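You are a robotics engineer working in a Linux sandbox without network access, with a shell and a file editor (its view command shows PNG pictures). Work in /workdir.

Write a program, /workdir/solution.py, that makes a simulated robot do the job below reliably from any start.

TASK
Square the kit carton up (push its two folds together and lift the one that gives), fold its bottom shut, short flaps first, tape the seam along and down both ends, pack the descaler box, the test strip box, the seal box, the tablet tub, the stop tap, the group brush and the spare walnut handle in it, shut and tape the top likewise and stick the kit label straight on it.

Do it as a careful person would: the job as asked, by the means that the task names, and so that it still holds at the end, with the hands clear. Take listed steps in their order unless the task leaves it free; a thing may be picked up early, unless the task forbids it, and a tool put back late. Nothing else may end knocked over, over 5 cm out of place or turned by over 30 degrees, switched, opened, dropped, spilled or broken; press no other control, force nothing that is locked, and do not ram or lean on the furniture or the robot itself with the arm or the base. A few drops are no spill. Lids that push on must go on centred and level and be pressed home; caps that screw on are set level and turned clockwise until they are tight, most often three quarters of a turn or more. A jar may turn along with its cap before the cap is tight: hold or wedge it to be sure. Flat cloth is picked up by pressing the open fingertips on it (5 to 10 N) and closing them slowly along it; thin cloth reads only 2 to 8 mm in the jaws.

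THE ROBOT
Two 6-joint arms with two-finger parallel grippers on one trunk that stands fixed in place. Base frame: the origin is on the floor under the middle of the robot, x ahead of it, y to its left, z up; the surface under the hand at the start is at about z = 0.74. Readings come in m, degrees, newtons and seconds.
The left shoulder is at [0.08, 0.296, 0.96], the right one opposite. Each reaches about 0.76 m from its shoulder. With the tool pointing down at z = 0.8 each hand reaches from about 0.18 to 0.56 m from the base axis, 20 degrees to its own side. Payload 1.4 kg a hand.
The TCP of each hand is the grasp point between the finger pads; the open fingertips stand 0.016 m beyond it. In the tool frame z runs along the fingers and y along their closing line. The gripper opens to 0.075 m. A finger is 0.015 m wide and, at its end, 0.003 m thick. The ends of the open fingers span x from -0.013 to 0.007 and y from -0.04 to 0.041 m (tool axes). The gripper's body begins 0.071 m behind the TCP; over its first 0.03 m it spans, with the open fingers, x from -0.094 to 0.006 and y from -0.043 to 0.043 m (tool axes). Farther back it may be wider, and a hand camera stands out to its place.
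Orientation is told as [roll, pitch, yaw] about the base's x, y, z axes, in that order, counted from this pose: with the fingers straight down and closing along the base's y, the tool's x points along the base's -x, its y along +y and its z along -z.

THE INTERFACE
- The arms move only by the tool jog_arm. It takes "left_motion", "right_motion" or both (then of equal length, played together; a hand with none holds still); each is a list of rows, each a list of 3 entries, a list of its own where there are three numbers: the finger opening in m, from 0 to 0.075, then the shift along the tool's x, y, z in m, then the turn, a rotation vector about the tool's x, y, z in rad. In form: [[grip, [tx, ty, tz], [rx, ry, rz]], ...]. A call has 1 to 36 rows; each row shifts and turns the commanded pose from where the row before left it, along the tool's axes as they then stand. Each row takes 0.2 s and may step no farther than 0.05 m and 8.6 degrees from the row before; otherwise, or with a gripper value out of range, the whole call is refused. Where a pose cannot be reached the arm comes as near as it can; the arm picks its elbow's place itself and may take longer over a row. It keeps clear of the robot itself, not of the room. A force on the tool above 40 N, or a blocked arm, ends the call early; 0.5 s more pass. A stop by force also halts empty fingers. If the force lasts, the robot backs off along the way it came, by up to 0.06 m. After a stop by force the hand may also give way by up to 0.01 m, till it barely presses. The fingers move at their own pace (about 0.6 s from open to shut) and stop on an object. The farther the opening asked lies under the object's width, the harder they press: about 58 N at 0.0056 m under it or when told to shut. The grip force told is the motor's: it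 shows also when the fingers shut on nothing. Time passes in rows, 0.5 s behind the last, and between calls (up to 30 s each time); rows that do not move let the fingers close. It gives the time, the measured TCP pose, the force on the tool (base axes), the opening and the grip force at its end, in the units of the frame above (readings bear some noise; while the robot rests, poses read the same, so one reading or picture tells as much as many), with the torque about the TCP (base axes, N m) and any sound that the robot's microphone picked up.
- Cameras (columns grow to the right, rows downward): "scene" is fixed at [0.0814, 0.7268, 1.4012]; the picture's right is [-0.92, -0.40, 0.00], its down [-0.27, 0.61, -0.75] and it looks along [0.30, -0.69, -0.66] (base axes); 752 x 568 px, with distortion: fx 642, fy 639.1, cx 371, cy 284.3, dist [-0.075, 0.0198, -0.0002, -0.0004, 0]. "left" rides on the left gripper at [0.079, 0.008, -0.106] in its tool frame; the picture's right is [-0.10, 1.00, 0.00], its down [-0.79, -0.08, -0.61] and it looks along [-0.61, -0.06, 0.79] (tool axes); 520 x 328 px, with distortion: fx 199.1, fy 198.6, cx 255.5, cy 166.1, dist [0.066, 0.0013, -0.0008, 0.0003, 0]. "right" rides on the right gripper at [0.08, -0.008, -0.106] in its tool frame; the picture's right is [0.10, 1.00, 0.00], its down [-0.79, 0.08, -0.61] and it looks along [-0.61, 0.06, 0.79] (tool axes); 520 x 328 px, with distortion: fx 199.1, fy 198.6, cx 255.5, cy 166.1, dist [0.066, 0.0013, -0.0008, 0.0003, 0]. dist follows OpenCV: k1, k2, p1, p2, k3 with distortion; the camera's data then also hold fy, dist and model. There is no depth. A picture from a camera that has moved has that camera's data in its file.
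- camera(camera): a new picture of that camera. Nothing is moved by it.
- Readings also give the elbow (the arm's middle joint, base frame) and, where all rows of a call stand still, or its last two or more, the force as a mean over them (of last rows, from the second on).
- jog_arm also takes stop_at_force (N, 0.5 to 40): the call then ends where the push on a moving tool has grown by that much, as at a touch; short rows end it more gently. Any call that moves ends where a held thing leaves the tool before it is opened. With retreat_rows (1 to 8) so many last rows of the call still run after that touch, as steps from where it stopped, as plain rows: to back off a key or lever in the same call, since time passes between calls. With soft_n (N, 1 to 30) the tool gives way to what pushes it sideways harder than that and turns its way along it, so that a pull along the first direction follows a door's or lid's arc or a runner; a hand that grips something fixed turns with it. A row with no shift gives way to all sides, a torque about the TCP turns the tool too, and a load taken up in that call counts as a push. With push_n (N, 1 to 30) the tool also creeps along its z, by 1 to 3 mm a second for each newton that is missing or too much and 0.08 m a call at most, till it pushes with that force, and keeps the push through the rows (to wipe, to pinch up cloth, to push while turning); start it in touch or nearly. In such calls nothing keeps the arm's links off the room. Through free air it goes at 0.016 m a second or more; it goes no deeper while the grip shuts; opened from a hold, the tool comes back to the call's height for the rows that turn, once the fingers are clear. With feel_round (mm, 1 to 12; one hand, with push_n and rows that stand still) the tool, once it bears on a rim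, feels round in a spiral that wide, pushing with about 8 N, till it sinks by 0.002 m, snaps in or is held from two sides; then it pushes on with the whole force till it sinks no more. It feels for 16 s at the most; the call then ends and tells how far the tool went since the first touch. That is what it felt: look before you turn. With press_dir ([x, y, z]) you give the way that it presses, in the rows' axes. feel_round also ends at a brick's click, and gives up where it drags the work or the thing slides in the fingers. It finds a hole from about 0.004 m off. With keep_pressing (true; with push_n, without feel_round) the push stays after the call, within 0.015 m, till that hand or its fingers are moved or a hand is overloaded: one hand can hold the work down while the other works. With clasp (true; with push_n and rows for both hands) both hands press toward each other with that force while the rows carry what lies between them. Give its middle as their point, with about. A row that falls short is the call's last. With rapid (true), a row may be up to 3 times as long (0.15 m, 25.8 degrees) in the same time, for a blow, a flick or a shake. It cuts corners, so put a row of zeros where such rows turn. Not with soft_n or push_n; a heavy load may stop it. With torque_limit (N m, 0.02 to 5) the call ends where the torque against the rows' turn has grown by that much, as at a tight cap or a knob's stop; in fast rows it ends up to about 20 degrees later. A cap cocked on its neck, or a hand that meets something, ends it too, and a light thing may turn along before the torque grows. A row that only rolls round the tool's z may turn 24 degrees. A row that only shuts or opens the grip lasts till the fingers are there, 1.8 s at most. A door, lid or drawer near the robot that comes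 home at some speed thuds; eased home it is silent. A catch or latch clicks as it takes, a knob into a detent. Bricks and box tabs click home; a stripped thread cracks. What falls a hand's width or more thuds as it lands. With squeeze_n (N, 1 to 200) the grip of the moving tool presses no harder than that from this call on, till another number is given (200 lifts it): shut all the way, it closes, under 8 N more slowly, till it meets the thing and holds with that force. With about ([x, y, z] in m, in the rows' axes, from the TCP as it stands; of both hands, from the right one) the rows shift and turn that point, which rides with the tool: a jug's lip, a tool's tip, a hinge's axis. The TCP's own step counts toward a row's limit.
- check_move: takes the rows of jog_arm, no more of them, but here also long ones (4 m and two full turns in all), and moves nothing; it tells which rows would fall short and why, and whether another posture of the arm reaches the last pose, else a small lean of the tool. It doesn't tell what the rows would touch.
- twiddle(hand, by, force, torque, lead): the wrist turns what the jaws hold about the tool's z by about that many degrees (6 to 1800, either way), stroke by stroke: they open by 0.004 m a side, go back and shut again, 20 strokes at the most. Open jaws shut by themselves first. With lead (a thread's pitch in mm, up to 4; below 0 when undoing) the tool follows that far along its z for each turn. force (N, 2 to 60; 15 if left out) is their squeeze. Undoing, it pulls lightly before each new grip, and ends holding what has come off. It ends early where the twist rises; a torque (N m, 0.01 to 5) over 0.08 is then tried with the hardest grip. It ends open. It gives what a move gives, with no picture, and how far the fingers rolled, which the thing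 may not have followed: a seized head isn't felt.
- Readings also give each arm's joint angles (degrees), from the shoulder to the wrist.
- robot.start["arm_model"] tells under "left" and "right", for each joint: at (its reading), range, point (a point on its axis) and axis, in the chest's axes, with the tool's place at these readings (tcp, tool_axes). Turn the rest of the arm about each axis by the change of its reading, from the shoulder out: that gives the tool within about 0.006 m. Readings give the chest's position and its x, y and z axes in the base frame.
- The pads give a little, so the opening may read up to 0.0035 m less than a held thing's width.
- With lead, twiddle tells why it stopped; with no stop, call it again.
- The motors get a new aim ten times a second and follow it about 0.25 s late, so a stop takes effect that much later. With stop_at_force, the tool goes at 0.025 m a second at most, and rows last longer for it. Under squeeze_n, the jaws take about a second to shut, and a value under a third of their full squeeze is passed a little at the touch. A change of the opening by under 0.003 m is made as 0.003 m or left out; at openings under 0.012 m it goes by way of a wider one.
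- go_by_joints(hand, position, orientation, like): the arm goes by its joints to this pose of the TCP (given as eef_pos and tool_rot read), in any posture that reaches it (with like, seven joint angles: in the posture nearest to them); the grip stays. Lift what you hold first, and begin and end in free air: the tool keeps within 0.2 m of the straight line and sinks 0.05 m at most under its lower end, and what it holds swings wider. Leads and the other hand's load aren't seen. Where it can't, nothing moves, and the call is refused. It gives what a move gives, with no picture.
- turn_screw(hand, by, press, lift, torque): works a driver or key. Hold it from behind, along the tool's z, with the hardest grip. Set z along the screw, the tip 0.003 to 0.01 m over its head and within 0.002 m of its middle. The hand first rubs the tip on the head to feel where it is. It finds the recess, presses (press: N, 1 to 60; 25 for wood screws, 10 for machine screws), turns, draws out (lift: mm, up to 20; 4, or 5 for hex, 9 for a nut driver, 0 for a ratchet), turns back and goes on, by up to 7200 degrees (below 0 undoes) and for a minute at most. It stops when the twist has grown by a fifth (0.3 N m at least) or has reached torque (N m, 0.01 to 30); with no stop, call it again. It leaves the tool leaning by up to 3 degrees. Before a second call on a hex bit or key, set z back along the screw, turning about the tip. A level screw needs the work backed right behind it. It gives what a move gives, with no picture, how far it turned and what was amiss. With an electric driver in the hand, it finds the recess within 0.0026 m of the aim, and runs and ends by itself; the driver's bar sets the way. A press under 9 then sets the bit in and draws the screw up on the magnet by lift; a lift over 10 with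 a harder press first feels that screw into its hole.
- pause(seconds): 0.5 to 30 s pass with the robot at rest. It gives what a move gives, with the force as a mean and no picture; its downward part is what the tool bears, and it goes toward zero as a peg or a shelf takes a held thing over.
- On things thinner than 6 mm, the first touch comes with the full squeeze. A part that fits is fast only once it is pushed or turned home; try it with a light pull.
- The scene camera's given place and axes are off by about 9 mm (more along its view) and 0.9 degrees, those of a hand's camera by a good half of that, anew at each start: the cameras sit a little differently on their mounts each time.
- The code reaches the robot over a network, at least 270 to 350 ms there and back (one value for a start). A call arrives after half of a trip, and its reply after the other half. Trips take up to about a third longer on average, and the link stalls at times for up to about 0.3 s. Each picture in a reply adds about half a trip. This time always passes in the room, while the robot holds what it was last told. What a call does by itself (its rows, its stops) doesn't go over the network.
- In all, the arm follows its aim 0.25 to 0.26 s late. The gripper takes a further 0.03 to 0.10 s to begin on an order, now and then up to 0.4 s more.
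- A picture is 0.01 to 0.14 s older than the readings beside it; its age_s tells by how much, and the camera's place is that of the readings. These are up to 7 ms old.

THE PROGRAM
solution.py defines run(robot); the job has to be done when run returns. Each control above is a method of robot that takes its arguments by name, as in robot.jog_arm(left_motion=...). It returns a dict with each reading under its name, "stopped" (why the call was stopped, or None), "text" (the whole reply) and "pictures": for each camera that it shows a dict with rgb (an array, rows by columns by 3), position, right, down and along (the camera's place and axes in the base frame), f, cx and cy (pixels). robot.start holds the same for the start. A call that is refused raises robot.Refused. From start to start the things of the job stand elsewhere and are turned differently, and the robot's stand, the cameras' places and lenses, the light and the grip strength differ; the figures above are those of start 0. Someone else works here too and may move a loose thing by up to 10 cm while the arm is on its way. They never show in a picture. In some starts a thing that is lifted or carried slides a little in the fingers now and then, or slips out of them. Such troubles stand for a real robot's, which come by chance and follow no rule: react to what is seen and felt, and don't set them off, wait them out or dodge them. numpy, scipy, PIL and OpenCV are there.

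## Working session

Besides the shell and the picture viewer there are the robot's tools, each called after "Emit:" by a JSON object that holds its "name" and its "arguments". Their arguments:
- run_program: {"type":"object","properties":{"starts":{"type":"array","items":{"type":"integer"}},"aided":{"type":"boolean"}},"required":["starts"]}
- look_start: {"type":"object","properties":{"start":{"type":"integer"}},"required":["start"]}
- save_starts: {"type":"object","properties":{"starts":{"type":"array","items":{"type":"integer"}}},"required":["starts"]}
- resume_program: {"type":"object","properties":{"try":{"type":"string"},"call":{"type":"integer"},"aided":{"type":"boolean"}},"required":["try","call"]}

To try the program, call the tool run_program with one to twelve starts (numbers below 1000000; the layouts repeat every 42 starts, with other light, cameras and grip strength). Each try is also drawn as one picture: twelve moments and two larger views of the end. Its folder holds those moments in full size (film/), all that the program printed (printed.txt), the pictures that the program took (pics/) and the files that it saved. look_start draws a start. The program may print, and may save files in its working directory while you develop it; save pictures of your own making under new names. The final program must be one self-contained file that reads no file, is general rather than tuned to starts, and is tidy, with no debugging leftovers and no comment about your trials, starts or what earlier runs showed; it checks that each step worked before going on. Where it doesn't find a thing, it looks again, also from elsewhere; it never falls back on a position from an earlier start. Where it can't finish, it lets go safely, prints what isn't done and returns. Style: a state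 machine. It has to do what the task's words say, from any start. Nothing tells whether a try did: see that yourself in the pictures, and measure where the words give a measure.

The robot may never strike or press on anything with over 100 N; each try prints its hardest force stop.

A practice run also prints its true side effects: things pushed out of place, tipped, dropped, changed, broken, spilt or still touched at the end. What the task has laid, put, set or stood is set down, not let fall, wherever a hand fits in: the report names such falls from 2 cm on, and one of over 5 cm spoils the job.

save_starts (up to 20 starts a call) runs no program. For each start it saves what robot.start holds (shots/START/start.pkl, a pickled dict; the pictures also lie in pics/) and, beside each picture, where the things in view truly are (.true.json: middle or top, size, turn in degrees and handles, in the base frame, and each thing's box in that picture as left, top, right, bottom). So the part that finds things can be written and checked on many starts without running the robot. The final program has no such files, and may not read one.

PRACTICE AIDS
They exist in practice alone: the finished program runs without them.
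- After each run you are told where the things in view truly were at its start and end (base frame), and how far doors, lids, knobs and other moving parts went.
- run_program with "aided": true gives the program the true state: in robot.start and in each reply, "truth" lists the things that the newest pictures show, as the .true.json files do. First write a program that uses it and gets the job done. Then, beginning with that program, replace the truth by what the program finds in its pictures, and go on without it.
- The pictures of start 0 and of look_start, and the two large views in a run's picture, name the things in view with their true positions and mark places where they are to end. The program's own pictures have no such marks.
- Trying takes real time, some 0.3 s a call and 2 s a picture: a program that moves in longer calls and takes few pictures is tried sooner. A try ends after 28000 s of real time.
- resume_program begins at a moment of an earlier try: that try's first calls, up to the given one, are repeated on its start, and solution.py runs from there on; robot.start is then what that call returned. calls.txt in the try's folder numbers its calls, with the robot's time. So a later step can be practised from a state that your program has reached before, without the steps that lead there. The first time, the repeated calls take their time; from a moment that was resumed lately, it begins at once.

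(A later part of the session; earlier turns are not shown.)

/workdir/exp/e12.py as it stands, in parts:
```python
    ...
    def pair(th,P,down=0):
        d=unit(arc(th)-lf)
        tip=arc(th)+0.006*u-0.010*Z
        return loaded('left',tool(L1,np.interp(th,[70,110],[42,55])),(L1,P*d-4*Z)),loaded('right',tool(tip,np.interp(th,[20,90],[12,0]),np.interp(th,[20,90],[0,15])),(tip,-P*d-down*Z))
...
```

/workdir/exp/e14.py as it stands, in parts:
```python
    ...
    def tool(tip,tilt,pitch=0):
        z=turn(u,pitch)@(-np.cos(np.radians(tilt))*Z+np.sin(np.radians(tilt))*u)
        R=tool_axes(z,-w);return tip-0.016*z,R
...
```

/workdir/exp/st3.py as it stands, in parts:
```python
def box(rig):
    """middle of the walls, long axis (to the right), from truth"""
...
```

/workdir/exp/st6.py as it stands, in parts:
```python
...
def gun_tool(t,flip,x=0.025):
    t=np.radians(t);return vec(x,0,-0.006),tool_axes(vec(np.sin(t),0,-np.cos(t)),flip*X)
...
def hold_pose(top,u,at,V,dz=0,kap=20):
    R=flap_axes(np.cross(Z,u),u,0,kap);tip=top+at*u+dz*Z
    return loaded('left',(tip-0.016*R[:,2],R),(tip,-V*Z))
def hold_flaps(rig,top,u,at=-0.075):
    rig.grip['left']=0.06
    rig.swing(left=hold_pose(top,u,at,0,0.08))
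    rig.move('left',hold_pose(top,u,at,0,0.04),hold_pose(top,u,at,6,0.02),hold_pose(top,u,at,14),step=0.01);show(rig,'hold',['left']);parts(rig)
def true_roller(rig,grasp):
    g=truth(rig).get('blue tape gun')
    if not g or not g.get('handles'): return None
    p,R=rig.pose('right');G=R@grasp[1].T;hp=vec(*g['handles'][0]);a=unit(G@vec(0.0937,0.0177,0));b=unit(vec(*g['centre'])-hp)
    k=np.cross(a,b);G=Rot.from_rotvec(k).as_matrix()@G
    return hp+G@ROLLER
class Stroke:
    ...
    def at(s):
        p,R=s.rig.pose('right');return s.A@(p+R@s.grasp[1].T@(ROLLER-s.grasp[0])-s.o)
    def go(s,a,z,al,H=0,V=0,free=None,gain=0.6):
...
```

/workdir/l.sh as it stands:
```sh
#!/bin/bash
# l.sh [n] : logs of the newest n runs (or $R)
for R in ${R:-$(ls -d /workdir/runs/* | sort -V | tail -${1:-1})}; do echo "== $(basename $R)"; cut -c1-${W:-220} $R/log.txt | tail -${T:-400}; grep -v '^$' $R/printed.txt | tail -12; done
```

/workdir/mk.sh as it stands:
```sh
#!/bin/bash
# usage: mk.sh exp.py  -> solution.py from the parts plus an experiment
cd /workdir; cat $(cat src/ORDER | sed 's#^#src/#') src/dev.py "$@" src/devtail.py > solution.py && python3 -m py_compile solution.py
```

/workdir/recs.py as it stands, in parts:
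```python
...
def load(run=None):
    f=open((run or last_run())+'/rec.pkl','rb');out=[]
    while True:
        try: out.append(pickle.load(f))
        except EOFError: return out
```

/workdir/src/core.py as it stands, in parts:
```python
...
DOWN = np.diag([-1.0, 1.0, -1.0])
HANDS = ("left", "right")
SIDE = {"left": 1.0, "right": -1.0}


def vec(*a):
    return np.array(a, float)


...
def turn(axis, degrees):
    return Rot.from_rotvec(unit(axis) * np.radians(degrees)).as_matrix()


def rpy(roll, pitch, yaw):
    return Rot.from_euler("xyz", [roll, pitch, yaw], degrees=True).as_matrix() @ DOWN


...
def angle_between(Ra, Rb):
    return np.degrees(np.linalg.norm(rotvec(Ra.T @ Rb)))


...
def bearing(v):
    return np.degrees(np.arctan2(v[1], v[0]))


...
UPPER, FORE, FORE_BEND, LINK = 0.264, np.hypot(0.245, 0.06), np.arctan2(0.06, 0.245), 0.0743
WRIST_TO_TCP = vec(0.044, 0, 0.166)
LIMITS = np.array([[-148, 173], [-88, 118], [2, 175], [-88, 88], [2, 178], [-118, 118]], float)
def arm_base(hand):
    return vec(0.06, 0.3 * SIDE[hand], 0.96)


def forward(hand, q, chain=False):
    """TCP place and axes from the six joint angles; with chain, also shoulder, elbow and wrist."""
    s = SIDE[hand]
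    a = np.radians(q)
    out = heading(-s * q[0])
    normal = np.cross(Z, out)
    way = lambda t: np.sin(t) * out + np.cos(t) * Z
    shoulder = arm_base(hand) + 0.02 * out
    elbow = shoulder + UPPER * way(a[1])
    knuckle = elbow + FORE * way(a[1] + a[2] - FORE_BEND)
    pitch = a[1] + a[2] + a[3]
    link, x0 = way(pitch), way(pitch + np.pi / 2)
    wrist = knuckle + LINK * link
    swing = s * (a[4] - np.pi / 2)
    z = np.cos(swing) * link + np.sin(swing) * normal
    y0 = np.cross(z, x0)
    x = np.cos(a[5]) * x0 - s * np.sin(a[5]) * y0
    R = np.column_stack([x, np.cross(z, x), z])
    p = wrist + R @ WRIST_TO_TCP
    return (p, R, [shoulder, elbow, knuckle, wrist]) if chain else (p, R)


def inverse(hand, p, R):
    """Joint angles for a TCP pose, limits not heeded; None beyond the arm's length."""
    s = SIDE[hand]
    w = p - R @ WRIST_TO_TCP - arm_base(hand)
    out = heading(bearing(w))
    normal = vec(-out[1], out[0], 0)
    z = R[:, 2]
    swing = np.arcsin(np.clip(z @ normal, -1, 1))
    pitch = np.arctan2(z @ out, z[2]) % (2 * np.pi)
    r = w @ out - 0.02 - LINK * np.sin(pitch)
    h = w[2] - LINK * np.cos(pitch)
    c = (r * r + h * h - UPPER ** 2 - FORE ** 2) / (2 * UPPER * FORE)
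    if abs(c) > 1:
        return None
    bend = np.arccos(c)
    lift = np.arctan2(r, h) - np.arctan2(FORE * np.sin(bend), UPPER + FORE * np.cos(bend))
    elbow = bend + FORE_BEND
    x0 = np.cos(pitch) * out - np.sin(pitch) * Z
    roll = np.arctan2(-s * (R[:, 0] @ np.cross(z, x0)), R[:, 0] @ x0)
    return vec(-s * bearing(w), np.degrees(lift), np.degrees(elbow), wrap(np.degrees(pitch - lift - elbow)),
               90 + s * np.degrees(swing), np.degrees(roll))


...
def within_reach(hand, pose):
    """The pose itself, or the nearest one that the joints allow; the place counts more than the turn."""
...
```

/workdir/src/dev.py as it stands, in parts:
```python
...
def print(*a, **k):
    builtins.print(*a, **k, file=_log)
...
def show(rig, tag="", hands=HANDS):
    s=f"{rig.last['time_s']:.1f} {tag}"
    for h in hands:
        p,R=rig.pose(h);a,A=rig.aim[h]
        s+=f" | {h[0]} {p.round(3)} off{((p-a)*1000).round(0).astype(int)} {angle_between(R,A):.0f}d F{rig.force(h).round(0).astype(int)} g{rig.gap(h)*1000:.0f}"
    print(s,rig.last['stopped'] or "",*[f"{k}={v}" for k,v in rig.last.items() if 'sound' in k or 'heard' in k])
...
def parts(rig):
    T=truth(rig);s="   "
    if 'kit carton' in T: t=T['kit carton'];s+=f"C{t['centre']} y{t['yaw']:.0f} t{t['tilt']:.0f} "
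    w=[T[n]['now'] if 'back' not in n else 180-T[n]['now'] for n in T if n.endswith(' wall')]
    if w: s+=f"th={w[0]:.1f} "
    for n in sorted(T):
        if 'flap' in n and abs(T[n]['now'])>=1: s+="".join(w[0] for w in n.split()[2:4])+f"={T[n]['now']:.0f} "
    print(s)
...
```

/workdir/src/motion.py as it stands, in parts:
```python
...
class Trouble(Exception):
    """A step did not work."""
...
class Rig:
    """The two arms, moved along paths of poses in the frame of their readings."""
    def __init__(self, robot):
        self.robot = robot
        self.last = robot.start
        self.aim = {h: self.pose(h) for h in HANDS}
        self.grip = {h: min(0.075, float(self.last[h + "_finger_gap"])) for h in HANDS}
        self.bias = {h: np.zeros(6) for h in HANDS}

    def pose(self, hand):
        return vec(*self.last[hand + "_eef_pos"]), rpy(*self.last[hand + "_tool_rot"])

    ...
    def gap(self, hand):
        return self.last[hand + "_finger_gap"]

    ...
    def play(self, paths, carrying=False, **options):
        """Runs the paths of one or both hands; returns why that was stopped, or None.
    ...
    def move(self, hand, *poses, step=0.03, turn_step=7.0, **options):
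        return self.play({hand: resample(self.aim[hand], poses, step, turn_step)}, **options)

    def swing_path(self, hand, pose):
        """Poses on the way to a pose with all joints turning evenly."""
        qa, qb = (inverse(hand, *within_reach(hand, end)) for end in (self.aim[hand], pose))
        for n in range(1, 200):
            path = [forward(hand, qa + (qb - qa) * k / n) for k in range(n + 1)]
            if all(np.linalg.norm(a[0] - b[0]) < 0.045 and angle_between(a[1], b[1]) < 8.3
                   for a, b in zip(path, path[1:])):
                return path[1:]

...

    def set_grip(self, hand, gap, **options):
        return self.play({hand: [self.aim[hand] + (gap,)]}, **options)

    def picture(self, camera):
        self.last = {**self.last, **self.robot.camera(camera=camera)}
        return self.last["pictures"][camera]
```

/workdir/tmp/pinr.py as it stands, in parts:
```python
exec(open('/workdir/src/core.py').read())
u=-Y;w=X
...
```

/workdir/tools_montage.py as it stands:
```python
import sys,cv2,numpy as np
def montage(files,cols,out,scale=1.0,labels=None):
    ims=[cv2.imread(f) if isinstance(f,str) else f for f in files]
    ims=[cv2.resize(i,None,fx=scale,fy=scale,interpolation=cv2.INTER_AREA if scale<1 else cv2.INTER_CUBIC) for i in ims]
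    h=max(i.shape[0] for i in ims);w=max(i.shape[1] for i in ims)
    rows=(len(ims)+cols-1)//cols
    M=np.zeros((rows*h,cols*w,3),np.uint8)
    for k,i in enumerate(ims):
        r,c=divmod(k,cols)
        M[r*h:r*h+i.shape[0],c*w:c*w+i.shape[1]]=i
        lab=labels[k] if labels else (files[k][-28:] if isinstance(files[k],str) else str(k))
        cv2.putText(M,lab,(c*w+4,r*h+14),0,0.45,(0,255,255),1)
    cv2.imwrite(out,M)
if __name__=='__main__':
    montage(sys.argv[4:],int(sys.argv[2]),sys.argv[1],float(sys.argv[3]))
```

Emit:
{"name": "resume_program", "arguments": {"try": "runs/058_start14", "call": 149, "aided": true}}

```text
start 14: the program ran to its end; ended at 345 s after 40 calls; force stops 0; side effects: wk gun is still touched; picture: runs/060_start14/film.png
truly, at the start (base frame, m): kit carton middle [0.415, -0.025, 0.742], turned -90.0 degrees; descaler box middle [0.626, 0.173, 0.757], turned 66.0 degrees; kit carton inside top [0.37, -0.025, 0.828], turned -90.0 degrees; test strip box middle [0.344, 0.323, 0.751], turned -66.0 degrees; seal box middle [0.538, 0.19, 0.753], turned -97.0 degrees; tablet tub middle [0.43, 0.33, 0.759], turned 130.0 degrees; stop tap middle [0.59, 0.268, 0.758], turned 49.0 degrees; group brush middle [0.644, 0.07, 0.755], turned -170.0 degrees; spare walnut handle middle [0.637, -0.099, 0.754], turned 162.0 degrees; kit label middle [0.645, -0.25, 0.815], turned -90.0 degrees; kit carton back bottom flap middle [0.321, -0.195, 0.752], turned to 0.0 degrees (shut 90.0, open 0.0); kit carton front bottom flap middle [0.321, -0.025, 0.742], turned to 0.0 degrees (shut 90.0, open 0.0); kit carton left bottom flap middle [0.325, 0.01, 0.749], turned to 0.0 degrees (shut 90.0, open 0.0); kit carton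 right bottom flap middle [0.325, -0.23, 0.745], turned to -0.0 degrees (shut 90.0, open 0.0); kit carton back wall middle [0.415, -0.195, 0.752], turned to 178.0 degrees (shut 90.0, open 0.0); kit carton left wall middle [0.415, 0.01, 0.749], turned to 2.0 degrees (shut 90.0, open 0.0)
truly, at the end (base frame, m): kit carton middle [0.362, 0.081, 0.876], turned -48.0 degrees; descaler box middle [0.626, 0.173, 0.757], turned 66.0 degrees; kit carton inside top [0.426, 0.139, 0.921], turned -48.0 degrees; test strip box middle [0.344, 0.323, 0.751], turned -66.0 degrees; seal box middle [0.54, 0.21, 0.753], turned -94.0 degrees; tablet tub middle [0.442, 0.302, 0.766], turned -177.0 degrees; stop tap middle [0.59, 0.268, 0.758], turned 49.0 degrees; group brush middle [0.644, 0.07, 0.755], turned -170.0 degrees; spare walnut handle middle [0.637, -0.099, 0.754], turned 162.0 degrees; kit label middle [0.645, -0.25, 0.815], turned -90.0 degrees; blue tape gun middle [0.239, 0.148, 1.039], turned -40.0 degrees; kit carton left bottom flap middle [0.374, 0.194, 0.92], turned to 94.5 degrees (shut 90.0, open 0.0); kit carton left wall middle [0.347, 0.227, 0.876], turned to 87.7 degrees (shut 90.0, open 0.0); kit carton front bottom flap middle [0.394, 0.11, 0.927], turned to 90.4 degrees (shut 90.0, open 0.0); kit carton back bottom flap middle [0.463, 0.163, 0.927], turned to 90.4 degrees (shut 90.0, open 0.0); kit carton left top flap middle [0.347, 0.227, 0.787], turned to 0.8 degrees (shut 90.0, open 0.0)
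truly, parts that move: kit carton back bottom flap turns from 90 (shut) to 0 (open) degrees: 0 at the start, 0 to 90.4 on the way, 90.4 at the end; kit carton front bottom flap turns from 90 (shut) to 0 (open) degrees: 0 at the start, 0 to 90.4 on the way, 90.4 at the end; kit carton left bottom flap turns from 90 (shut) to 0 (open) degrees: 0 at the start, 0 to 94.6 on the way, 94.5 at the end; kit carton right bottom flap turns from 90 (shut) to 0 (open) degrees: -0 at the start, -0 to 96.3 on the way, 96.3 at the end; kit carton back wall turns from 90 (shut) to 0 (open) degrees: 178 at the start, 92.3 to 178 on the way, 92.3 at the end; kit carton left wall turns from 90 (shut) to 0 (open) degrees: 2 at the start, 2 to 87.7 on the way, 87.7 at the end; kit carton left top flap turns from 90 (shut) to 0 (open) degrees: 0.8 at the start, 0.8 to 0.8 on the way, 0.8 at the end; kit carton front top flap turns from 90 (shut) to 0 (open) degrees: -1.5 at the start, -1.5 to -1.5 on the way, -1.5 at the end
```

```bash
cd /workdir && ./l.sh; python3 crop.py a 3 1.3 0.37 0 0.95 0.22 '*_scene' '*_left'
```

```text
== 060_start14
true-read [-0.0034 -0.0082 -0.0058]
295.2 hold | l [0.313 0.057 0.949] off[ 24 -22  39] 10d F[ 0 -1 16] g60 
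   C[0.302, -0.062, 0.876] y-48 t90 th=87.7 bb=90 fb=90 lb=95 
  want -158,-50 a100 H0 V0 at [-173  -19  -27] a97 off [  8  11 -14]   0.302 -0.062 0.876
  want -158,-50 a100 H0 V0 at [-163   -9  -44] a97 off [ 11  17 -18]   0.302 -0.062 0.876
  want -158,-50 a100 H0 V0 at [-162   -5  -47] a97 off [ 13  20 -19]   0.302 -0.062 0.876
  want -144,-50 a100 H0 V0 at [-144   -2  -50] a97 off [ 14  21 -20]   0.302 -0.062 0.876
  want -134,-50 a100 H2 V0 at [-133    3  -52] a97 off [  7  19 -19]  rip 0.302 -0.062 0.876
  want -134,-50 a100 H3 V0 at [-133    3  -51] a98 off [  3  17 -18]   0.302 -0.062 0.876
  want -133,-40 a100 H2 V0 at [-134    2  -41] a98 off [  2  16 -18]   0.302 -0.062 0.876
  want -133,-30 a100 H2 V0 at [-134    1  -31] a98 off [  1  15 -17]   0.302 -0.062 0.876
  want -133,-20 a100 H2 V0 at [-134    1  -19] a98 off [  0  15 -18]   0.302 -0.062 0.876
  want -133,-12 a100 H2 V0 at [-133    1  -12] a98 off [  0  14 -18]   0.302 -0.062 0.876
  want -133,-5 a100 H2 V0 at [-134    1   -4] a98 off [  0  13 -18]   0.302 -0.062 0.876
  want -133,1 a100 H2 V0 at [-129    1    4] a99 off [  0  13 -20]   0.302 -0.062 0.876
  want -133,6 a100 H2 V0 at [-127    2    7] a99 off [  0  12 -21]   0.302 -0.062 0.876
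  want -133,10 a100 H2 V0 at [-117    5   10] a100 off [  0   9 -21]   0.302 -0.062 0.876
  want -121,12 a98 H0 V1 at [-131   -4    6] a95 off [  6  12 -11]   0.302 -0.062 0.876
  want -111,12 a96 H0 V2 at [-123   -1   13] a91 off [14 12 -5]   0.302 -0.062 0.876
  want -101,12 a94 H0 V3 at [-102    2   17] a89 off [15 11 -3]   0.302 -0.062 0.876
  want -88,12 a91 H0 V4 at [-87   5  16] a87 off [15  8 -1]   0.302 -0.062 0.876
  want -73,12 a88 H0 V5 at [-74   3  16] a84 off [15  6 -1]   0.302 -0.061 0.876
  want -58,12 a85 H0 V5 at [-59   2  16] a81 off [16  5  0]  snap, rip 0.302 -0.061 0.876
  want -43,12 a82 H0 V5 at [-43   1  16] a78 off [16  5  0]  rip 0.302 -0.061 0.876
  want -28,12 a79 H0 V5 at [-31   2  15] a74 off [18  4  0]   0.303 -0.061 0.876
!! ['left hand out of reach, approached as far as the arm can: row 2 (row 2: the arm would meet the other arm; short by 0.015 m and 2.0 degrees)']
   C[0.303, -0.061, 0.876] y-48 t90 th=87.7 bb=90 fb=90 lb=95 
  want 0,12 a72 H0 V5 at [  5  24 -14] a67 off [ 15 -11   0]   0.36 0.074 0.876
  want 14,12 a67 H0 V5 at [ 19   4 -13] a63 off [ 12 -13   0]   0.36 0.074 0.876
  want 28,12 a63 H0 V5 at [ 32  -5 -10] a59 off [  9 -10   0]   0.36 0.074 0.876
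  want 41,12 a58 H0 V5 at [ 46  -6 -10] a55 off [ 6 -6  0]   0.36 0.074 0.876
  want 55,12 a53 H0 V5 at [ 59 -10  -9] a50 off [4 0 0]   0.36 0.074 0.876
  want 69,12 a49 H0 V5 at [ 73  -8 -10] a46 off [2 5 0]   0.36 0.074 0.876
  want 83,12 a44 H0 V5 at [ 86  -7 -12] a42 off [0 9 0]   0.361 0.075 0.876
  want 97,12 a40 H0 V5 at [ 99  -6 -13] a38 off [-2 13  0]   0.361 0.076 0.876
  want 110,12 a35 H0 V5 at [115  -8 -15] a35 off [-5 18  0]   0.362 0.081 0.876
   C[0.362, 0.081, 0.876] y-48 t90 th=87.7 bb=90 fb=90 ft=-2 lb=94 
```

View /workdir/tmp/a.png

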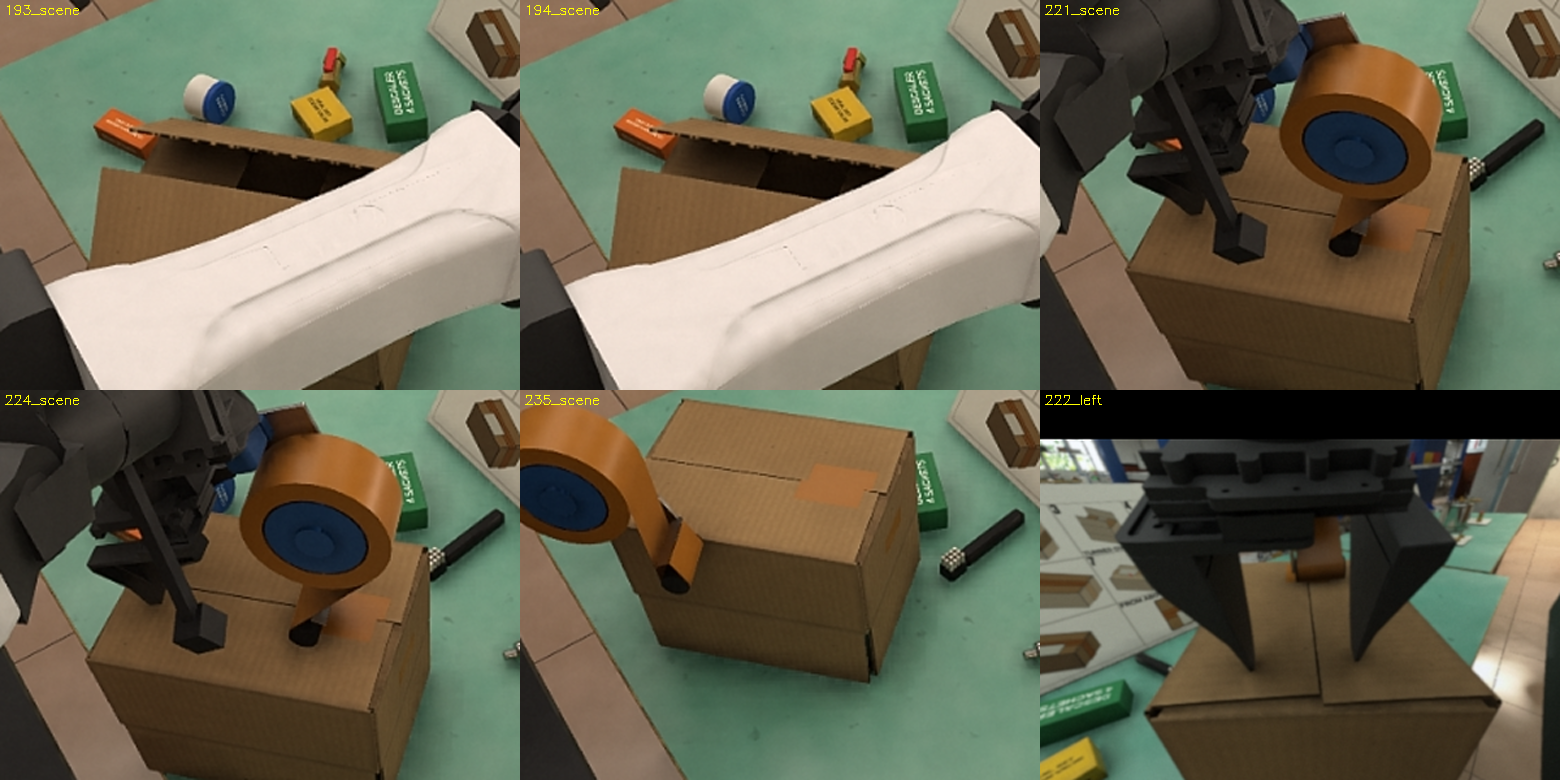

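```bash
cd /workdir && python3 crop.py a 1 3 0.50 0.06 0.90 0.09 '235_scene'; python3 - <<'E'
import pickle
f=open('/workdir/runs/060_start14/rec.pkl','rb')
k=0
while 1:
    try: r=pickle.load(f)
    except EOFError: break
    k+=1
    if 3<k<27: print(k,r['time_s'],r['right_contact_force'],r['right_wrist_torque'],r.get('heard'))
print(r.keys())
E
```

```text
4 298.2 [3.1, -0.6, -2.6] [-0.04, 0.1, -0.02] None
5 299.4 [1.8, 0.2, -2.1] [0.0, 0.08, -0.04] None
6 300.6 [3.7, 0.0, -1.5] [-0.02, 0.12, -0.05] None
7 301.9 [-1.3, -0.5, -5.3] [-0.14, -0.18, -0.08] rip
8 303.1 [1.2, -1.4, -4.3] [-0.34, -0.23, -0.03] None
9 304.4 [0.7, -1.6, -4.0] [-0.28, -0.2, -0.11] None
10 305.5 [-1.8, -1.2, -7.6] [-0.3, -0.36, -0.08] None
11 306.7 [-1.1, -1.4, -6.4] [-0.24, -0.27, -0.09] None
12 307.8 [1.0, -1.5, -5.3] [-0.24, -0.29, -0.02] None
13 308.9 [-0.1, -1.6, -5.3] [-0.24, -0.23, -0.08] None
14 309.9 [0.7, -0.7, -5.8] [-0.16, -0.19, -0.08] None
15 311.1 [-0.4, -1.1, -4.2] [-0.15, -0.12, -0.06] None
16 312.2 [-1.9, -0.5, -6.6] [-0.07, -0.07, -0.04] None
17 313.5 [0.8, -0.2, -4.0] [0.05, 0.02, -0.06] None
18 314.9 [3.1, -0.2, -1.4] [0.01, -0.02, -0.01] None
19 316.7 [4.2, 0.8, 1.1] [0.08, 0.19, 0.04] None
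20 318.0 [-0.2, -1.9, -2.2] [0.03, 0.05, 0.02] None
21 319.5 [0.7, -0.3, 0.8] [0.04, 0.16, 0.0] None
22 321.0 [1.2, -0.2, 3.2] [-0.16, 0.2, 0.07] snap, rip
23 322.6 [0.6, 0.3, 2.1] [-0.09, 0.17, 0.04] rip
24 324.0 [1.6, 0.0, 1.9] [-0.15, 0.16, 0.04] None
25 326.7 [1.1, 0.0, 1.4] [-0.19, 0.1, 0.03] None
26 330.1 [-0.3, 0.6, -3.3] [0.17, 0.02, 0.0] snap
dict_keys(['aim', 'opt', 'stopped', 'time_s', 'left_eef_pos', 'left_tool_rot', 'left_contact_force', 'left_wrist_torque', 'left_finger_gap', 'left_gripper_force', 'left_joint angles', 'left_elbow', 'right_eef_pos', 'right_tool_rot', 'right_contact_force', 'right_wrist_torque', 'right_finger_gap', 'right_gripper_force', 'right_joint angles', 'right_elbow', "right joints allow a turn about the tool's z of", 'chest position', 'chest axes', 'truth'])
```

View /workdir/tmp/a.png

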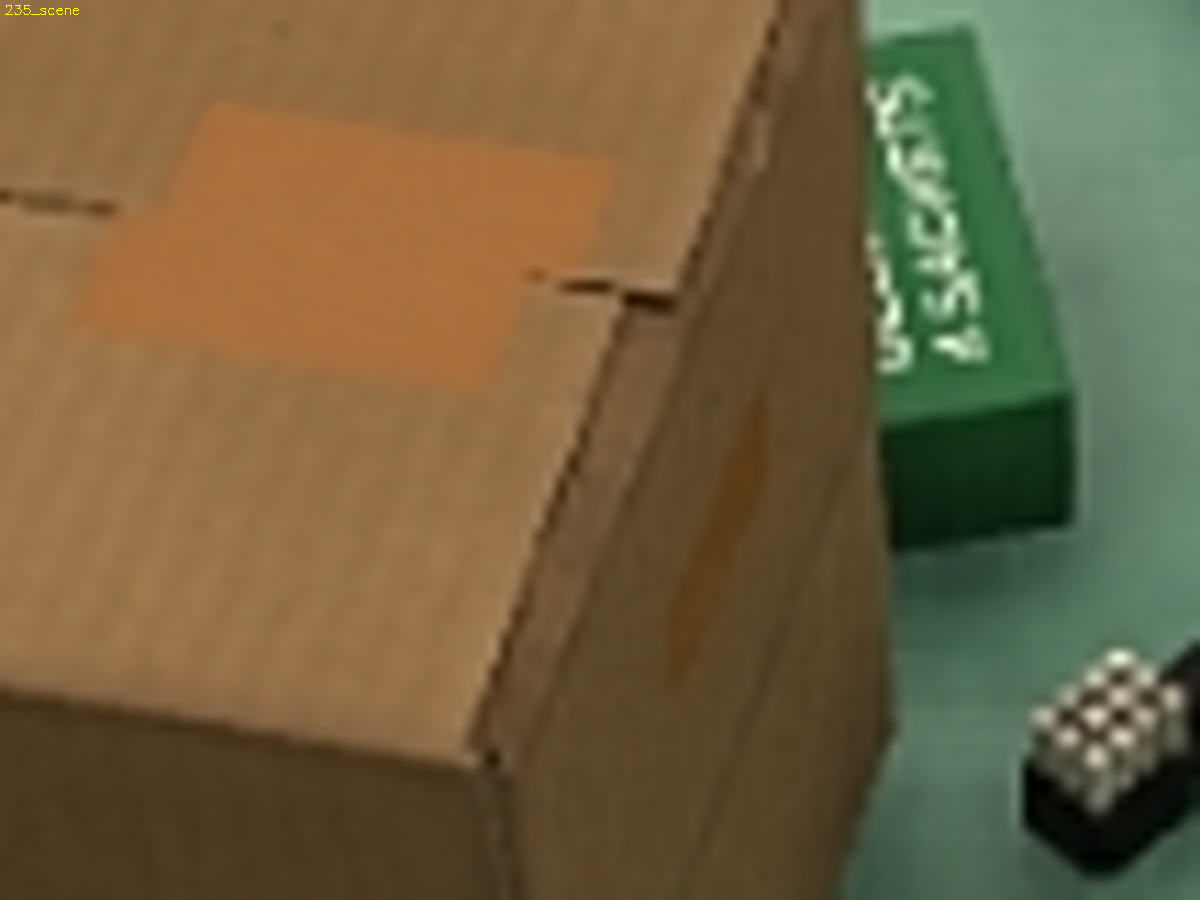

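```bash
cd /workdir
python3 - <<'E'
s=open('/workdir/src/core.py').read()
a=s.index("def forward(");b=s.index("def inverse(")
s=s[:a]+'''def chain(hand, q):
    """For rows of six joint angles: the TCP's places and axes, and the places of shoulder, elbow,
    knuckle, wrist and wrist motor."""
    s = SIDE[hand]
    a = np.radians(q).T[..., None]
    out = np.cos(a[0]) * X - s * np.sin(a[0]) * Y
    normal = s * np.sin(a[0]) * X + np.cos(a[0]) * Y
    way = lambda t: np.sin(t) * out + np.cos(t) * Z
    shoulder = arm_base(hand) + 0.02 * out
    elbow = shoulder + UPPER * way(a[1])
    knuckle = elbow + FORE * way(a[1] + a[2] - FORE_BEND)
    pitch = a[1] + a[2] + a[3]
    link, x0 = way(pitch), way(pitch + np.pi / 2)
    wrist = knuckle + LINK * link
    swing = s * (a[4] - np.pi / 2)
    z = np.cos(swing) * link + np.sin(swing) * normal
    y0 = np.cos(swing) * normal - np.sin(swing) * link
    x = np.cos(a[5]) * x0 - s * np.sin(a[5]) * y0
    y = np.cos(a[5]) * y0 + s * np.sin(a[5]) * x0
    R = np.stack([x, y, z], -1)
    return wrist + R @ WRIST_TO_TCP, R, (shoulder, elbow, knuckle, wrist, wrist - 0.05 * x0)


def forward(hand, q):
    return chain(hand, q)[:2]


'''+s[b:]
open('/workdir/src/core.py','w').write(s)
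E
cat > src/plan.py <<'E'
# ---------------------------------------------------------------- ways through free air

TABLE = 0.74
FINGER_BALLS = np.array([[-0.003, 0.002, 0.009, 0.008], [-0.008, 0.005, -0.008, 0.013],
                         [-0.018, 0.007, -0.03, 0.02], [-0.02, 0.004, -0.055, 0.024], [-0.055, 0.004, -0.058, 0.024]])
HAND_BALLS = np.array([[-0.044 + x, y, -0.087, 0.03] for x in (-0.027, 0.027) for y in (-0.02, 0.02)]
                      + [[-0.044, 0, -0.125, 0.038], [0.085, 0, -0.112, 0.024], [0.045, 0, -0.122, 0.014],
                         [0.012, 0, -0.132, 0.016]])
NO_BALLS = np.zeros((0, 4))


def hand_balls(gap, held=NO_BALLS):
    """The hand and what it holds as balls (x, y, z, radius) in the tool's axes."""
    finger = FINGER_BALLS + [0, gap / 2, 0, 0]
    return np.vstack([finger, finger * [1, -1, 1, 1], HAND_BALLS, held])


def arm_balls(hand, q, tool):
    """Middles (one set for each row of joint angles) and radii of the balls that cover an arm."""
    p, R, (shoulder, elbow, knuckle, wrist, motor) = chain(hand, np.atleast_2d(q))
    links = [shoulder + k * (elbow - shoulder) for k in (0.3, 0.53, 0.77, 1)] \
        + [elbow + k * (knuckle - elbow) for k in (0.25, 0.5, 0.75, 1)] + [wrist, motor]
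    middles = np.concatenate([np.stack(links, 1), p[:, None] + tool[:, :3] @ R.transpose(0, 2, 1)], 1)
    return middles, np.r_[0.045, 0.045, 0.045, 0.055, 0.055, 0.05, 0.045, 0.045, 0.042, 0.042, tool[:, 3]]


def block(middle, yaw, size, top):
    """An upright obstacle that stands on the table."""
    return vec(middle[0], middle[1], TABLE), turn(Z, yaw), vec(size[0] / 2, size[1] / 2, top - TABLE)


ROBOT_BLOCKS = [(vec(0.0, 0, 0.7), np.eye(3), vec(0.16, 0.45, 0.19))]


def clearance(middles, radii, blocks, balls=None):
    """For each set of balls, the least distance to the table, the blocks and the other arm's balls."""
    least = middles[..., 2] - TABLE
    for middle, axes, half in blocks:
        d = np.abs((middles - middle) @ axes) - half
        least = np.minimum(least, np.linalg.norm(np.maximum(d, 0), axis=-1) + np.minimum(d.max(-1), 0))
    if balls is not None:
        others, sizes = balls
        squares = (middles ** 2).sum(-1)[..., None] + (others ** 2).sum(-1) - 2 * middles @ others.T
        least = np.minimum(least, (np.sqrt(np.maximum(squares, 0)) - sizes).min(-1))
    return (least - radii).min(-1)


JOINT_LEVERS = vec(0.4, 0.4, 0.35, 0.25, 0.2, 0.12)


def joint_distance(qa, qb):
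    return np.linalg.norm(np.radians(qb - qa) * JOINT_LEVERS, axis=-1)


def find_way(qa, qb, room, margin=0.025):
    """Corners of a way in joint space on which room(q) keeps the margin (less near ends that do not have it)."""
    ends = room(np.array([qa, qb]))

    def shortfall(corners):
        q = np.vstack([np.linspace(a, b, int(joint_distance(a, b) / 0.015) + 2) for a, b in zip(corners, corners[1:])])
        asked = np.minimum(margin, np.minimum(ends[0] - 0.003 + 0.1 * joint_distance(q, qa),
                                              ends[1] - 0.003 + 0.1 * joint_distance(q, qb)))
        return np.maximum(asked - room(q), 0).sum()

    def cost(corners):
        return 200 * shortfall(corners) + sum(joint_distance(a, b) for a, b in zip(corners, corners[1:]))

    if shortfall([qa, qb]) == 0:
        return [qa, qb]
    chance = np.random.default_rng(0)
    low, high = LIMITS[:, 0] + 4, LIMITS[:, 1] - 4
    low[2] = 28
    best = None
    for count, spread in ((1, 20), (2, 20), (2, 35), (3, 30), (3, 45), (4, 45)):
        straight = np.linspace(qa, qb, count + 2)[1:-1]
        tries = [np.clip(straight + chance.normal(0, spread, 6) + chance.normal(0, spread / 2, (count, 6)), low, high)
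                 for _ in range(60)]
        least, via = min(((cost([qa, *via, qb]), via) for via in tries), key=lambda pair: pair[0])
        for size in np.geomspace(15, 3, 160):
            other = np.clip(via + chance.normal(0, size, via.shape) * (chance.random(via.shape) < 0.4), low, high)
            price = cost([qa, *other, qb])
            if price < least:
                least, via = price, other
        if best is None or least < best[0]:
            best = least, [qa, *via, qb]
        if shortfall(best[1]) < 0.003:
            break
    return best[1] if shortfall(best[1]) < 0.04 else None


E
python3 - <<'E'
s=open('/workdir/src/motion.py').read()
a=s.index("    def swing_path(");b=s.index("    def set_grip(")
s=s[:a]+'''    def balls(self, hand, q):
        return arm_balls(hand, q, hand_balls(max(self.grip[hand], self.gap(hand)), self.held[hand]))

    def room(self, hand, q, blocks=None):
        """The free room round an arm at these joint angles."""
        other = OTHER[hand]
        middles, radii = self.balls(other, inverse(other, *self.pose(other)))
        blocks = list(self.blocks.values()) if blocks is None else blocks
        return clearance(*self.balls(hand, q), ROBOT_BLOCKS + blocks, (middles[0], radii))

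    def way(self, hand, pose):
        """Poses on a way through free air."""
        qa, qb = (inverse(hand, *within_reach(hand, end)[:2]) for end in (self.aim[hand], pose))
        corners = find_way(qa, qb, lambda q: self.room(hand, q))
        if corners is None:
            raise Trouble(f"no free way for the {hand} arm")
        path = []
        for a, b in zip(corners, corners[1:]):
            for n in range(1, 200):
                leg = list(zip(*forward(hand, np.linspace(a, b, n + 1))))
                if all(np.linalg.norm(p[0] - q[0]) < 0.04 and angle_between(p[1], q[1]) < 8.3 for p, q in zip(leg, leg[1:])):
                    break
            path += leg[1:] + leg[-1:]
        return path[:-1]

    def swing(self, **poses):
        """Takes the hands to these poses through free air, one after the other."""
        for hand, pose in poses.items():
            stopped = self.play({hand: self.way(hand, pose)})
            if stopped:
                return stopped
        return None

'''+s[b:]
s=s.replace('''        self.bias = {h: np.zeros(6) for h in HANDS}
''','''        self.bias = {h: np.zeros(6) for h in HANDS}
        self.held = {h: NO_BALLS for h in HANDS}
        self.blocks = {}
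''')
open('/workdir/src/motion.py','w').write(s)
s=open('/workdir/src/core.py').read()
s=s.replace('SIDE = {"left": 1.0, "right": -1.0}\n','SIDE = {"left": 1.0, "right": -1.0}\nOTHER = {"left": "right", "right": "left"}\n')
open('/workdir/src/core.py','w').write(s)
E
echo "core.py plan.py motion.py" > src/ORDER
cat > tmp/t1.py <<'E'
exec(open('src/core.py').read());exec(open('src/plan.py').read())
import pickle,time
f=open('/workdir/runs/060_start14/rec.pkl','rb');recs=[]
while 1:
    try: recs.append(pickle.load(f))
    except EOFError: break
for r in recs[22:27]:
    Q={h:inverse(h,vec(*r[h+'_eef_pos']),rpy(*r[h+'_tool_rot'])) for h in HANDS}
    print((forward('left',Q['left'])[0]-r['left_eef_pos']).round(4),angle_between(forward('right',Q['right'])[1],rpy(*r['right_tool_rot'])))
    m,rr=arm_balls('right',Q['right'],hand_balls(0.022));a,ra=arm_balls('left',Q['left'],hand_balls(0.06))
    D=np.linalg.norm(a[0][:,None]-m[0],axis=-1)-ra[:,None]-rr;print(D.min().round(3),np.unravel_index(D.argmin(),D.shape))
t=time.time()
for k in range(100): clearance(*arm_balls('left',np.tile(Q['left'],(60,1)),hand_balls(0.06)),ROBOT_BLOCKS*4,(m[0],rr))
print(time.time()-t)
E
python3 tmp/t1.py
```

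```text
[0. 0. 0.] 1.6017354140293567e-14
0.017 (np.int64(9), np.int64(11))
[ 0. -0. -0.] 1.1072574156484224e-14
-0.003 (np.int64(9), np.int64(10))
[-0.  0. -0.] 7.692513620841366e-15
-0.004 (np.int64(9), np.int64(10))
[ 0. -0.  0.] 1.702419899478843e-14
0.306 (np.int64(3), np.int64(21))
[-0. -0. -0.] 6.9438301097737e-15
0.241 (np.int64(3), np.int64(21))
0.11810493469238281
```

```bash
cd /workdir && cat >> exp/st6.py <<'E'
GUN_BALLS=np.array([[x,0,0,0.018] for x in (-0.05,-0.02,0.01,0.04)]+[[0.075,0.005,0,0.036],[0.135,0.027,0,0.06],[0.19,-0.018,0,0.036],[0.228,-0.024,0,0.034]])
def gun_balls(grasp): return np.c_[(GUN_BALLS[:,:3]-grasp[0])@grasp[1],GUN_BALLS[:,3]]
E
cat > exp/e36.py <<'E'
def run(robot):
    rig=Rig(robot);rig.picture('scene');c,u,w=box(rig);top=c+0.053*Z;v=-u;B=gun_tool(20,1);rig.grip['right']=0
    rig.held['right']=gun_balls(B);rig.blocks['carton']=block(c,bearing(u),(0.25,0.18),top[2]+0.05)
    S=Stroke(rig,B,top.copy(),v);d=true_roller(rig,B)-(S.o+S.at()@S.A);print('true-read',S.A@d)
    hold_flaps(rig,top,u,-0.085);rig.blocks['carton']=block(c,bearing(u),(0.25,0.18),top[2])
    S.o=top-d;r=0.0115;e=-0.122-r
    for k in range(3): S.go(e-0.025,-0.045,100)
    S.go(e-0.01,-0.045,100);S.go(e,-0.045,100,2,0,0);e=S.go(e,-0.045,100,5,0,0)[0]
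    for z in (-0.035,-0.025,-0.017,-0.01,-0.004): S.go(e,z,100,5,0,0)
    for a,z,H,V in ((0.002,0.003,4.5,1),(0.006,0.008,3,2.5),(0.014,0.0115,1.5,4),(0.024,r,0,5),(0.035,r,0,6)): S.go(e+a,z,100-a*200,H,V,2 if a>0.01 else 0)
    for a in np.arange(e+0.05,-0.035,0.015): S.go(a,r,np.interp(a,[e+0.05,-0.04],[91,86]),0,6,2)
    rig.picture('scene');rig.picture('left')
    p,R=rig.pose('left');rig.move('left',(p+0.01*Z,R),(p+0.035*Z+0.03*v,R),step=0.02);parts(rig)
    rig.swing(left=(vec(0.35,0.45,1.0),DOWN));rig.picture('scene');parts(rig)
    for a in np.arange(-0.03,0.111,0.014): S.go(a,r,np.interp(a,[-0.04,0.11],[86,35]),0,6,2)
    rig.picture('scene');parts(rig)
    rig.grip['left']=0.06;rig.swing(left=hold_pose(top,u,0.07,0,0.04));rig.move('left',hold_pose(top,u,0.07,0,0.0),hold_pose(top,u,0.07,14),step=0.01);show(rig,'hold');rig.picture('scene')
    e=0.122+r
    for a,z,H,V in ((0.118,r,0,5),(0.126,0.01,-1.5,4),(0.131,0.006,-3,2.5),(e,0,-4.5,1)): S.go(a,z,30,H,V,2 if a<0.13 else 0)
    for z in (-0.01,-0.02,-0.03,-0.04,-0.05): S.go(e,z,30,-5,0,0)
    rig.picture('scene')
    for al in (38,46,54,62,70):
        S.go(e+max(0,0.0314*np.cos(np.radians(112.5-al))-r),-0.05,al,-5,0,0)
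        if 'snap' in str(rig.last.get('heard')): break
    S.go(e+0.04,-0.05,al);rig.picture('scene');parts(rig)
E
./mk.sh exp/st1.py exp/st3.py exp/st4.py exp/st5.py exp/st6.py exp/e36.py
```

```text
cat: plan.py: No such file or directory
cat: motion.py: No such file or directory
```

Emit:
{"name": "resume_program", "arguments": {"try": "runs/058_start14", "call": 149, "aided": true}}

```text
start 14: the program crashed; ended at 289 s after 0 calls; force stops 0; side effects: wk gun is still touched; picture: runs/061_start14/film.png
truly, at the start (base frame, m): kit carton middle [0.415, -0.025, 0.742], turned -90.0 degrees; descaler box middle [0.626, 0.173, 0.757], turned 66.0 degrees; kit carton inside top [0.37, -0.025, 0.828], turned -90.0 degrees; test strip box middle [0.344, 0.323, 0.751], turned -66.0 degrees; seal box middle [0.538, 0.19, 0.753], turned -97.0 degrees; tablet tub middle [0.43, 0.33, 0.759], turned 130.0 degrees; stop tap middle [0.59, 0.268, 0.758], turned 49.0 degrees; group brush middle [0.644, 0.07, 0.755], turned -170.0 degrees; spare walnut handle middle [0.637, -0.099, 0.754], turned 162.0 degrees; kit label middle [0.645, -0.25, 0.815], turned -90.0 degrees; kit carton back bottom flap middle [0.321, -0.195, 0.752], turned to 0.0 degrees (shut 90.0, open 0.0); kit carton front bottom flap middle [0.321, -0.025, 0.742], turned to 0.0 degrees (shut 90.0, open 0.0); kit carton left bottom flap middle [0.325, 0.01, 0.749], turned to 0.0 degrees (shut 90.0, open 0.0); kit carton right bottom flap middle [0.325, -0.23, 0.745], turned to -0.0 degrees (shut 90.0, open 0.0); kit carton back wall middle [0.415, -0.195, 0.752], turned to 178.0 degrees (shut 90.0, open 0.0); kit carton left wall middle [0.415, 0.01, 0.749], turned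 to 2.0 degrees (shut 90.0, open 0.0)
truly, at the end (base frame, m): kit carton middle [0.301, -0.062, 0.876], turned -48.0 degrees; descaler box middle [0.626, 0.173, 0.757], turned 66.0 degrees; kit carton inside top [0.366, -0.004, 0.921], turned -48.0 degrees; test strip box middle [0.344, 0.323, 0.751], turned -66.0 degrees; seal box middle [0.54, 0.21, 0.753], turned -94.0 degrees; tablet tub middle [0.442, 0.302, 0.766], turned -177.0 degrees; stop tap middle [0.59, 0.268, 0.758], turned 49.0 degrees; group brush middle [0.644, 0.07, 0.755], turned -170.0 degrees; spare walnut handle middle [0.637, -0.099, 0.754], turned 162.0 degrees; kit label middle [0.645, -0.25, 0.815], turned -90.0 degrees; blue tape gun middle [0.565, -0.214, 1.035], turned 145.0 degrees; kit carton left bottom flap middle [0.314, 0.051, 0.92], turned to 94.6 degrees (shut 90.0, open 0.0); kit carton left wall middle [0.286, 0.084, 0.876], turned to 87.7 degrees (shut 90.0, open 0.0); kit carton back bottom flap middle [0.41, 0.028, 0.955], turned to 49.8 degrees (shut 90.0, open 0.0); kit carton back wall middle [0.434, 0.05, 0.876], turned to 92.3 degrees (shut 90.0, open 0.0); kit carton right bottom flap middle [0.422, -0.064, 0.918], turned to 96.3 degrees (shut 90.0, open 0.0)
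truly, parts that move: kit carton back bottom flap turns from 90 (shut) to 0 (open) degrees: 0 at the start, 0 to 49.8 on the way, 49.8 at the end; kit carton front bottom flap turns from 90 (shut) to 0 (open) degrees: 0 at the start, 0 to 0 on the way, 0 at the end; kit carton left bottom flap turns from 90 (shut) to 0 (open) degrees: 0 at the start, 0 to 94.6 on the way, 94.6 at the end; kit carton right bottom flap turns from 90 (shut) to 0 (open) degrees: -0 at the start, -0 to 96.3 on the way, 96.3 at the end; kit carton back wall turns from 90 (shut) to 0 (open) degrees: 178 at the start, 92.3 to 178 on the way, 92.3 at the end; kit carton left wall turns from 90 (shut) to 0 (open) degrees: 2 at the start, 2 to 87.7 on the way, 87.7 at the end
Traceback (most recent call last):
  File "solution.py", line 202, in <module>
    _play=Rig.play
          ^^^
NameError: name 'Rig' is not defined
```

```bash
cd /workdir && ./l.sh; python3 crop.py a 3 1.3 0.35 0.02 0.97 0.25 '2[0-9][0-9]_scene'
```

```text
== 061_start14
  File "<frozen runpy>", line 203, in _run_module_as_main
  File "<frozen runpy>", line 88, in _run_code
          ~~~~~~~~~~~~~~^^^^^^^^^^^^^^^
  File "<frozen runpy>", line 294, in run_path
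  File "<frozen runpy>", line 98, in _run_module_code
  File "<frozen runpy>", line 88, in _run_code
  File "solution.py", line 202, in <module>
    _play=Rig.play
          ^^^
NameError: name 'Rig' is not definedTraceback (most recent call last):
  File "/workdir/crop.py", line 16, in <module>
    montage(ims,cols,'/workdir/tmp/'+out+'.png',scale,labs)
    ~~~~~~~^^^^^^^^^^^^^^^^^^^^^^^^^^^^^^^^^^^^^^^^^^^^^^^^
  File "/workdir/tools_montage.py", line 5, in montage
    h=max(i.shape[0] for i in ims);w=max(i.shape[1] for i in ims)
ValueError: max() iterable argument is empty
```

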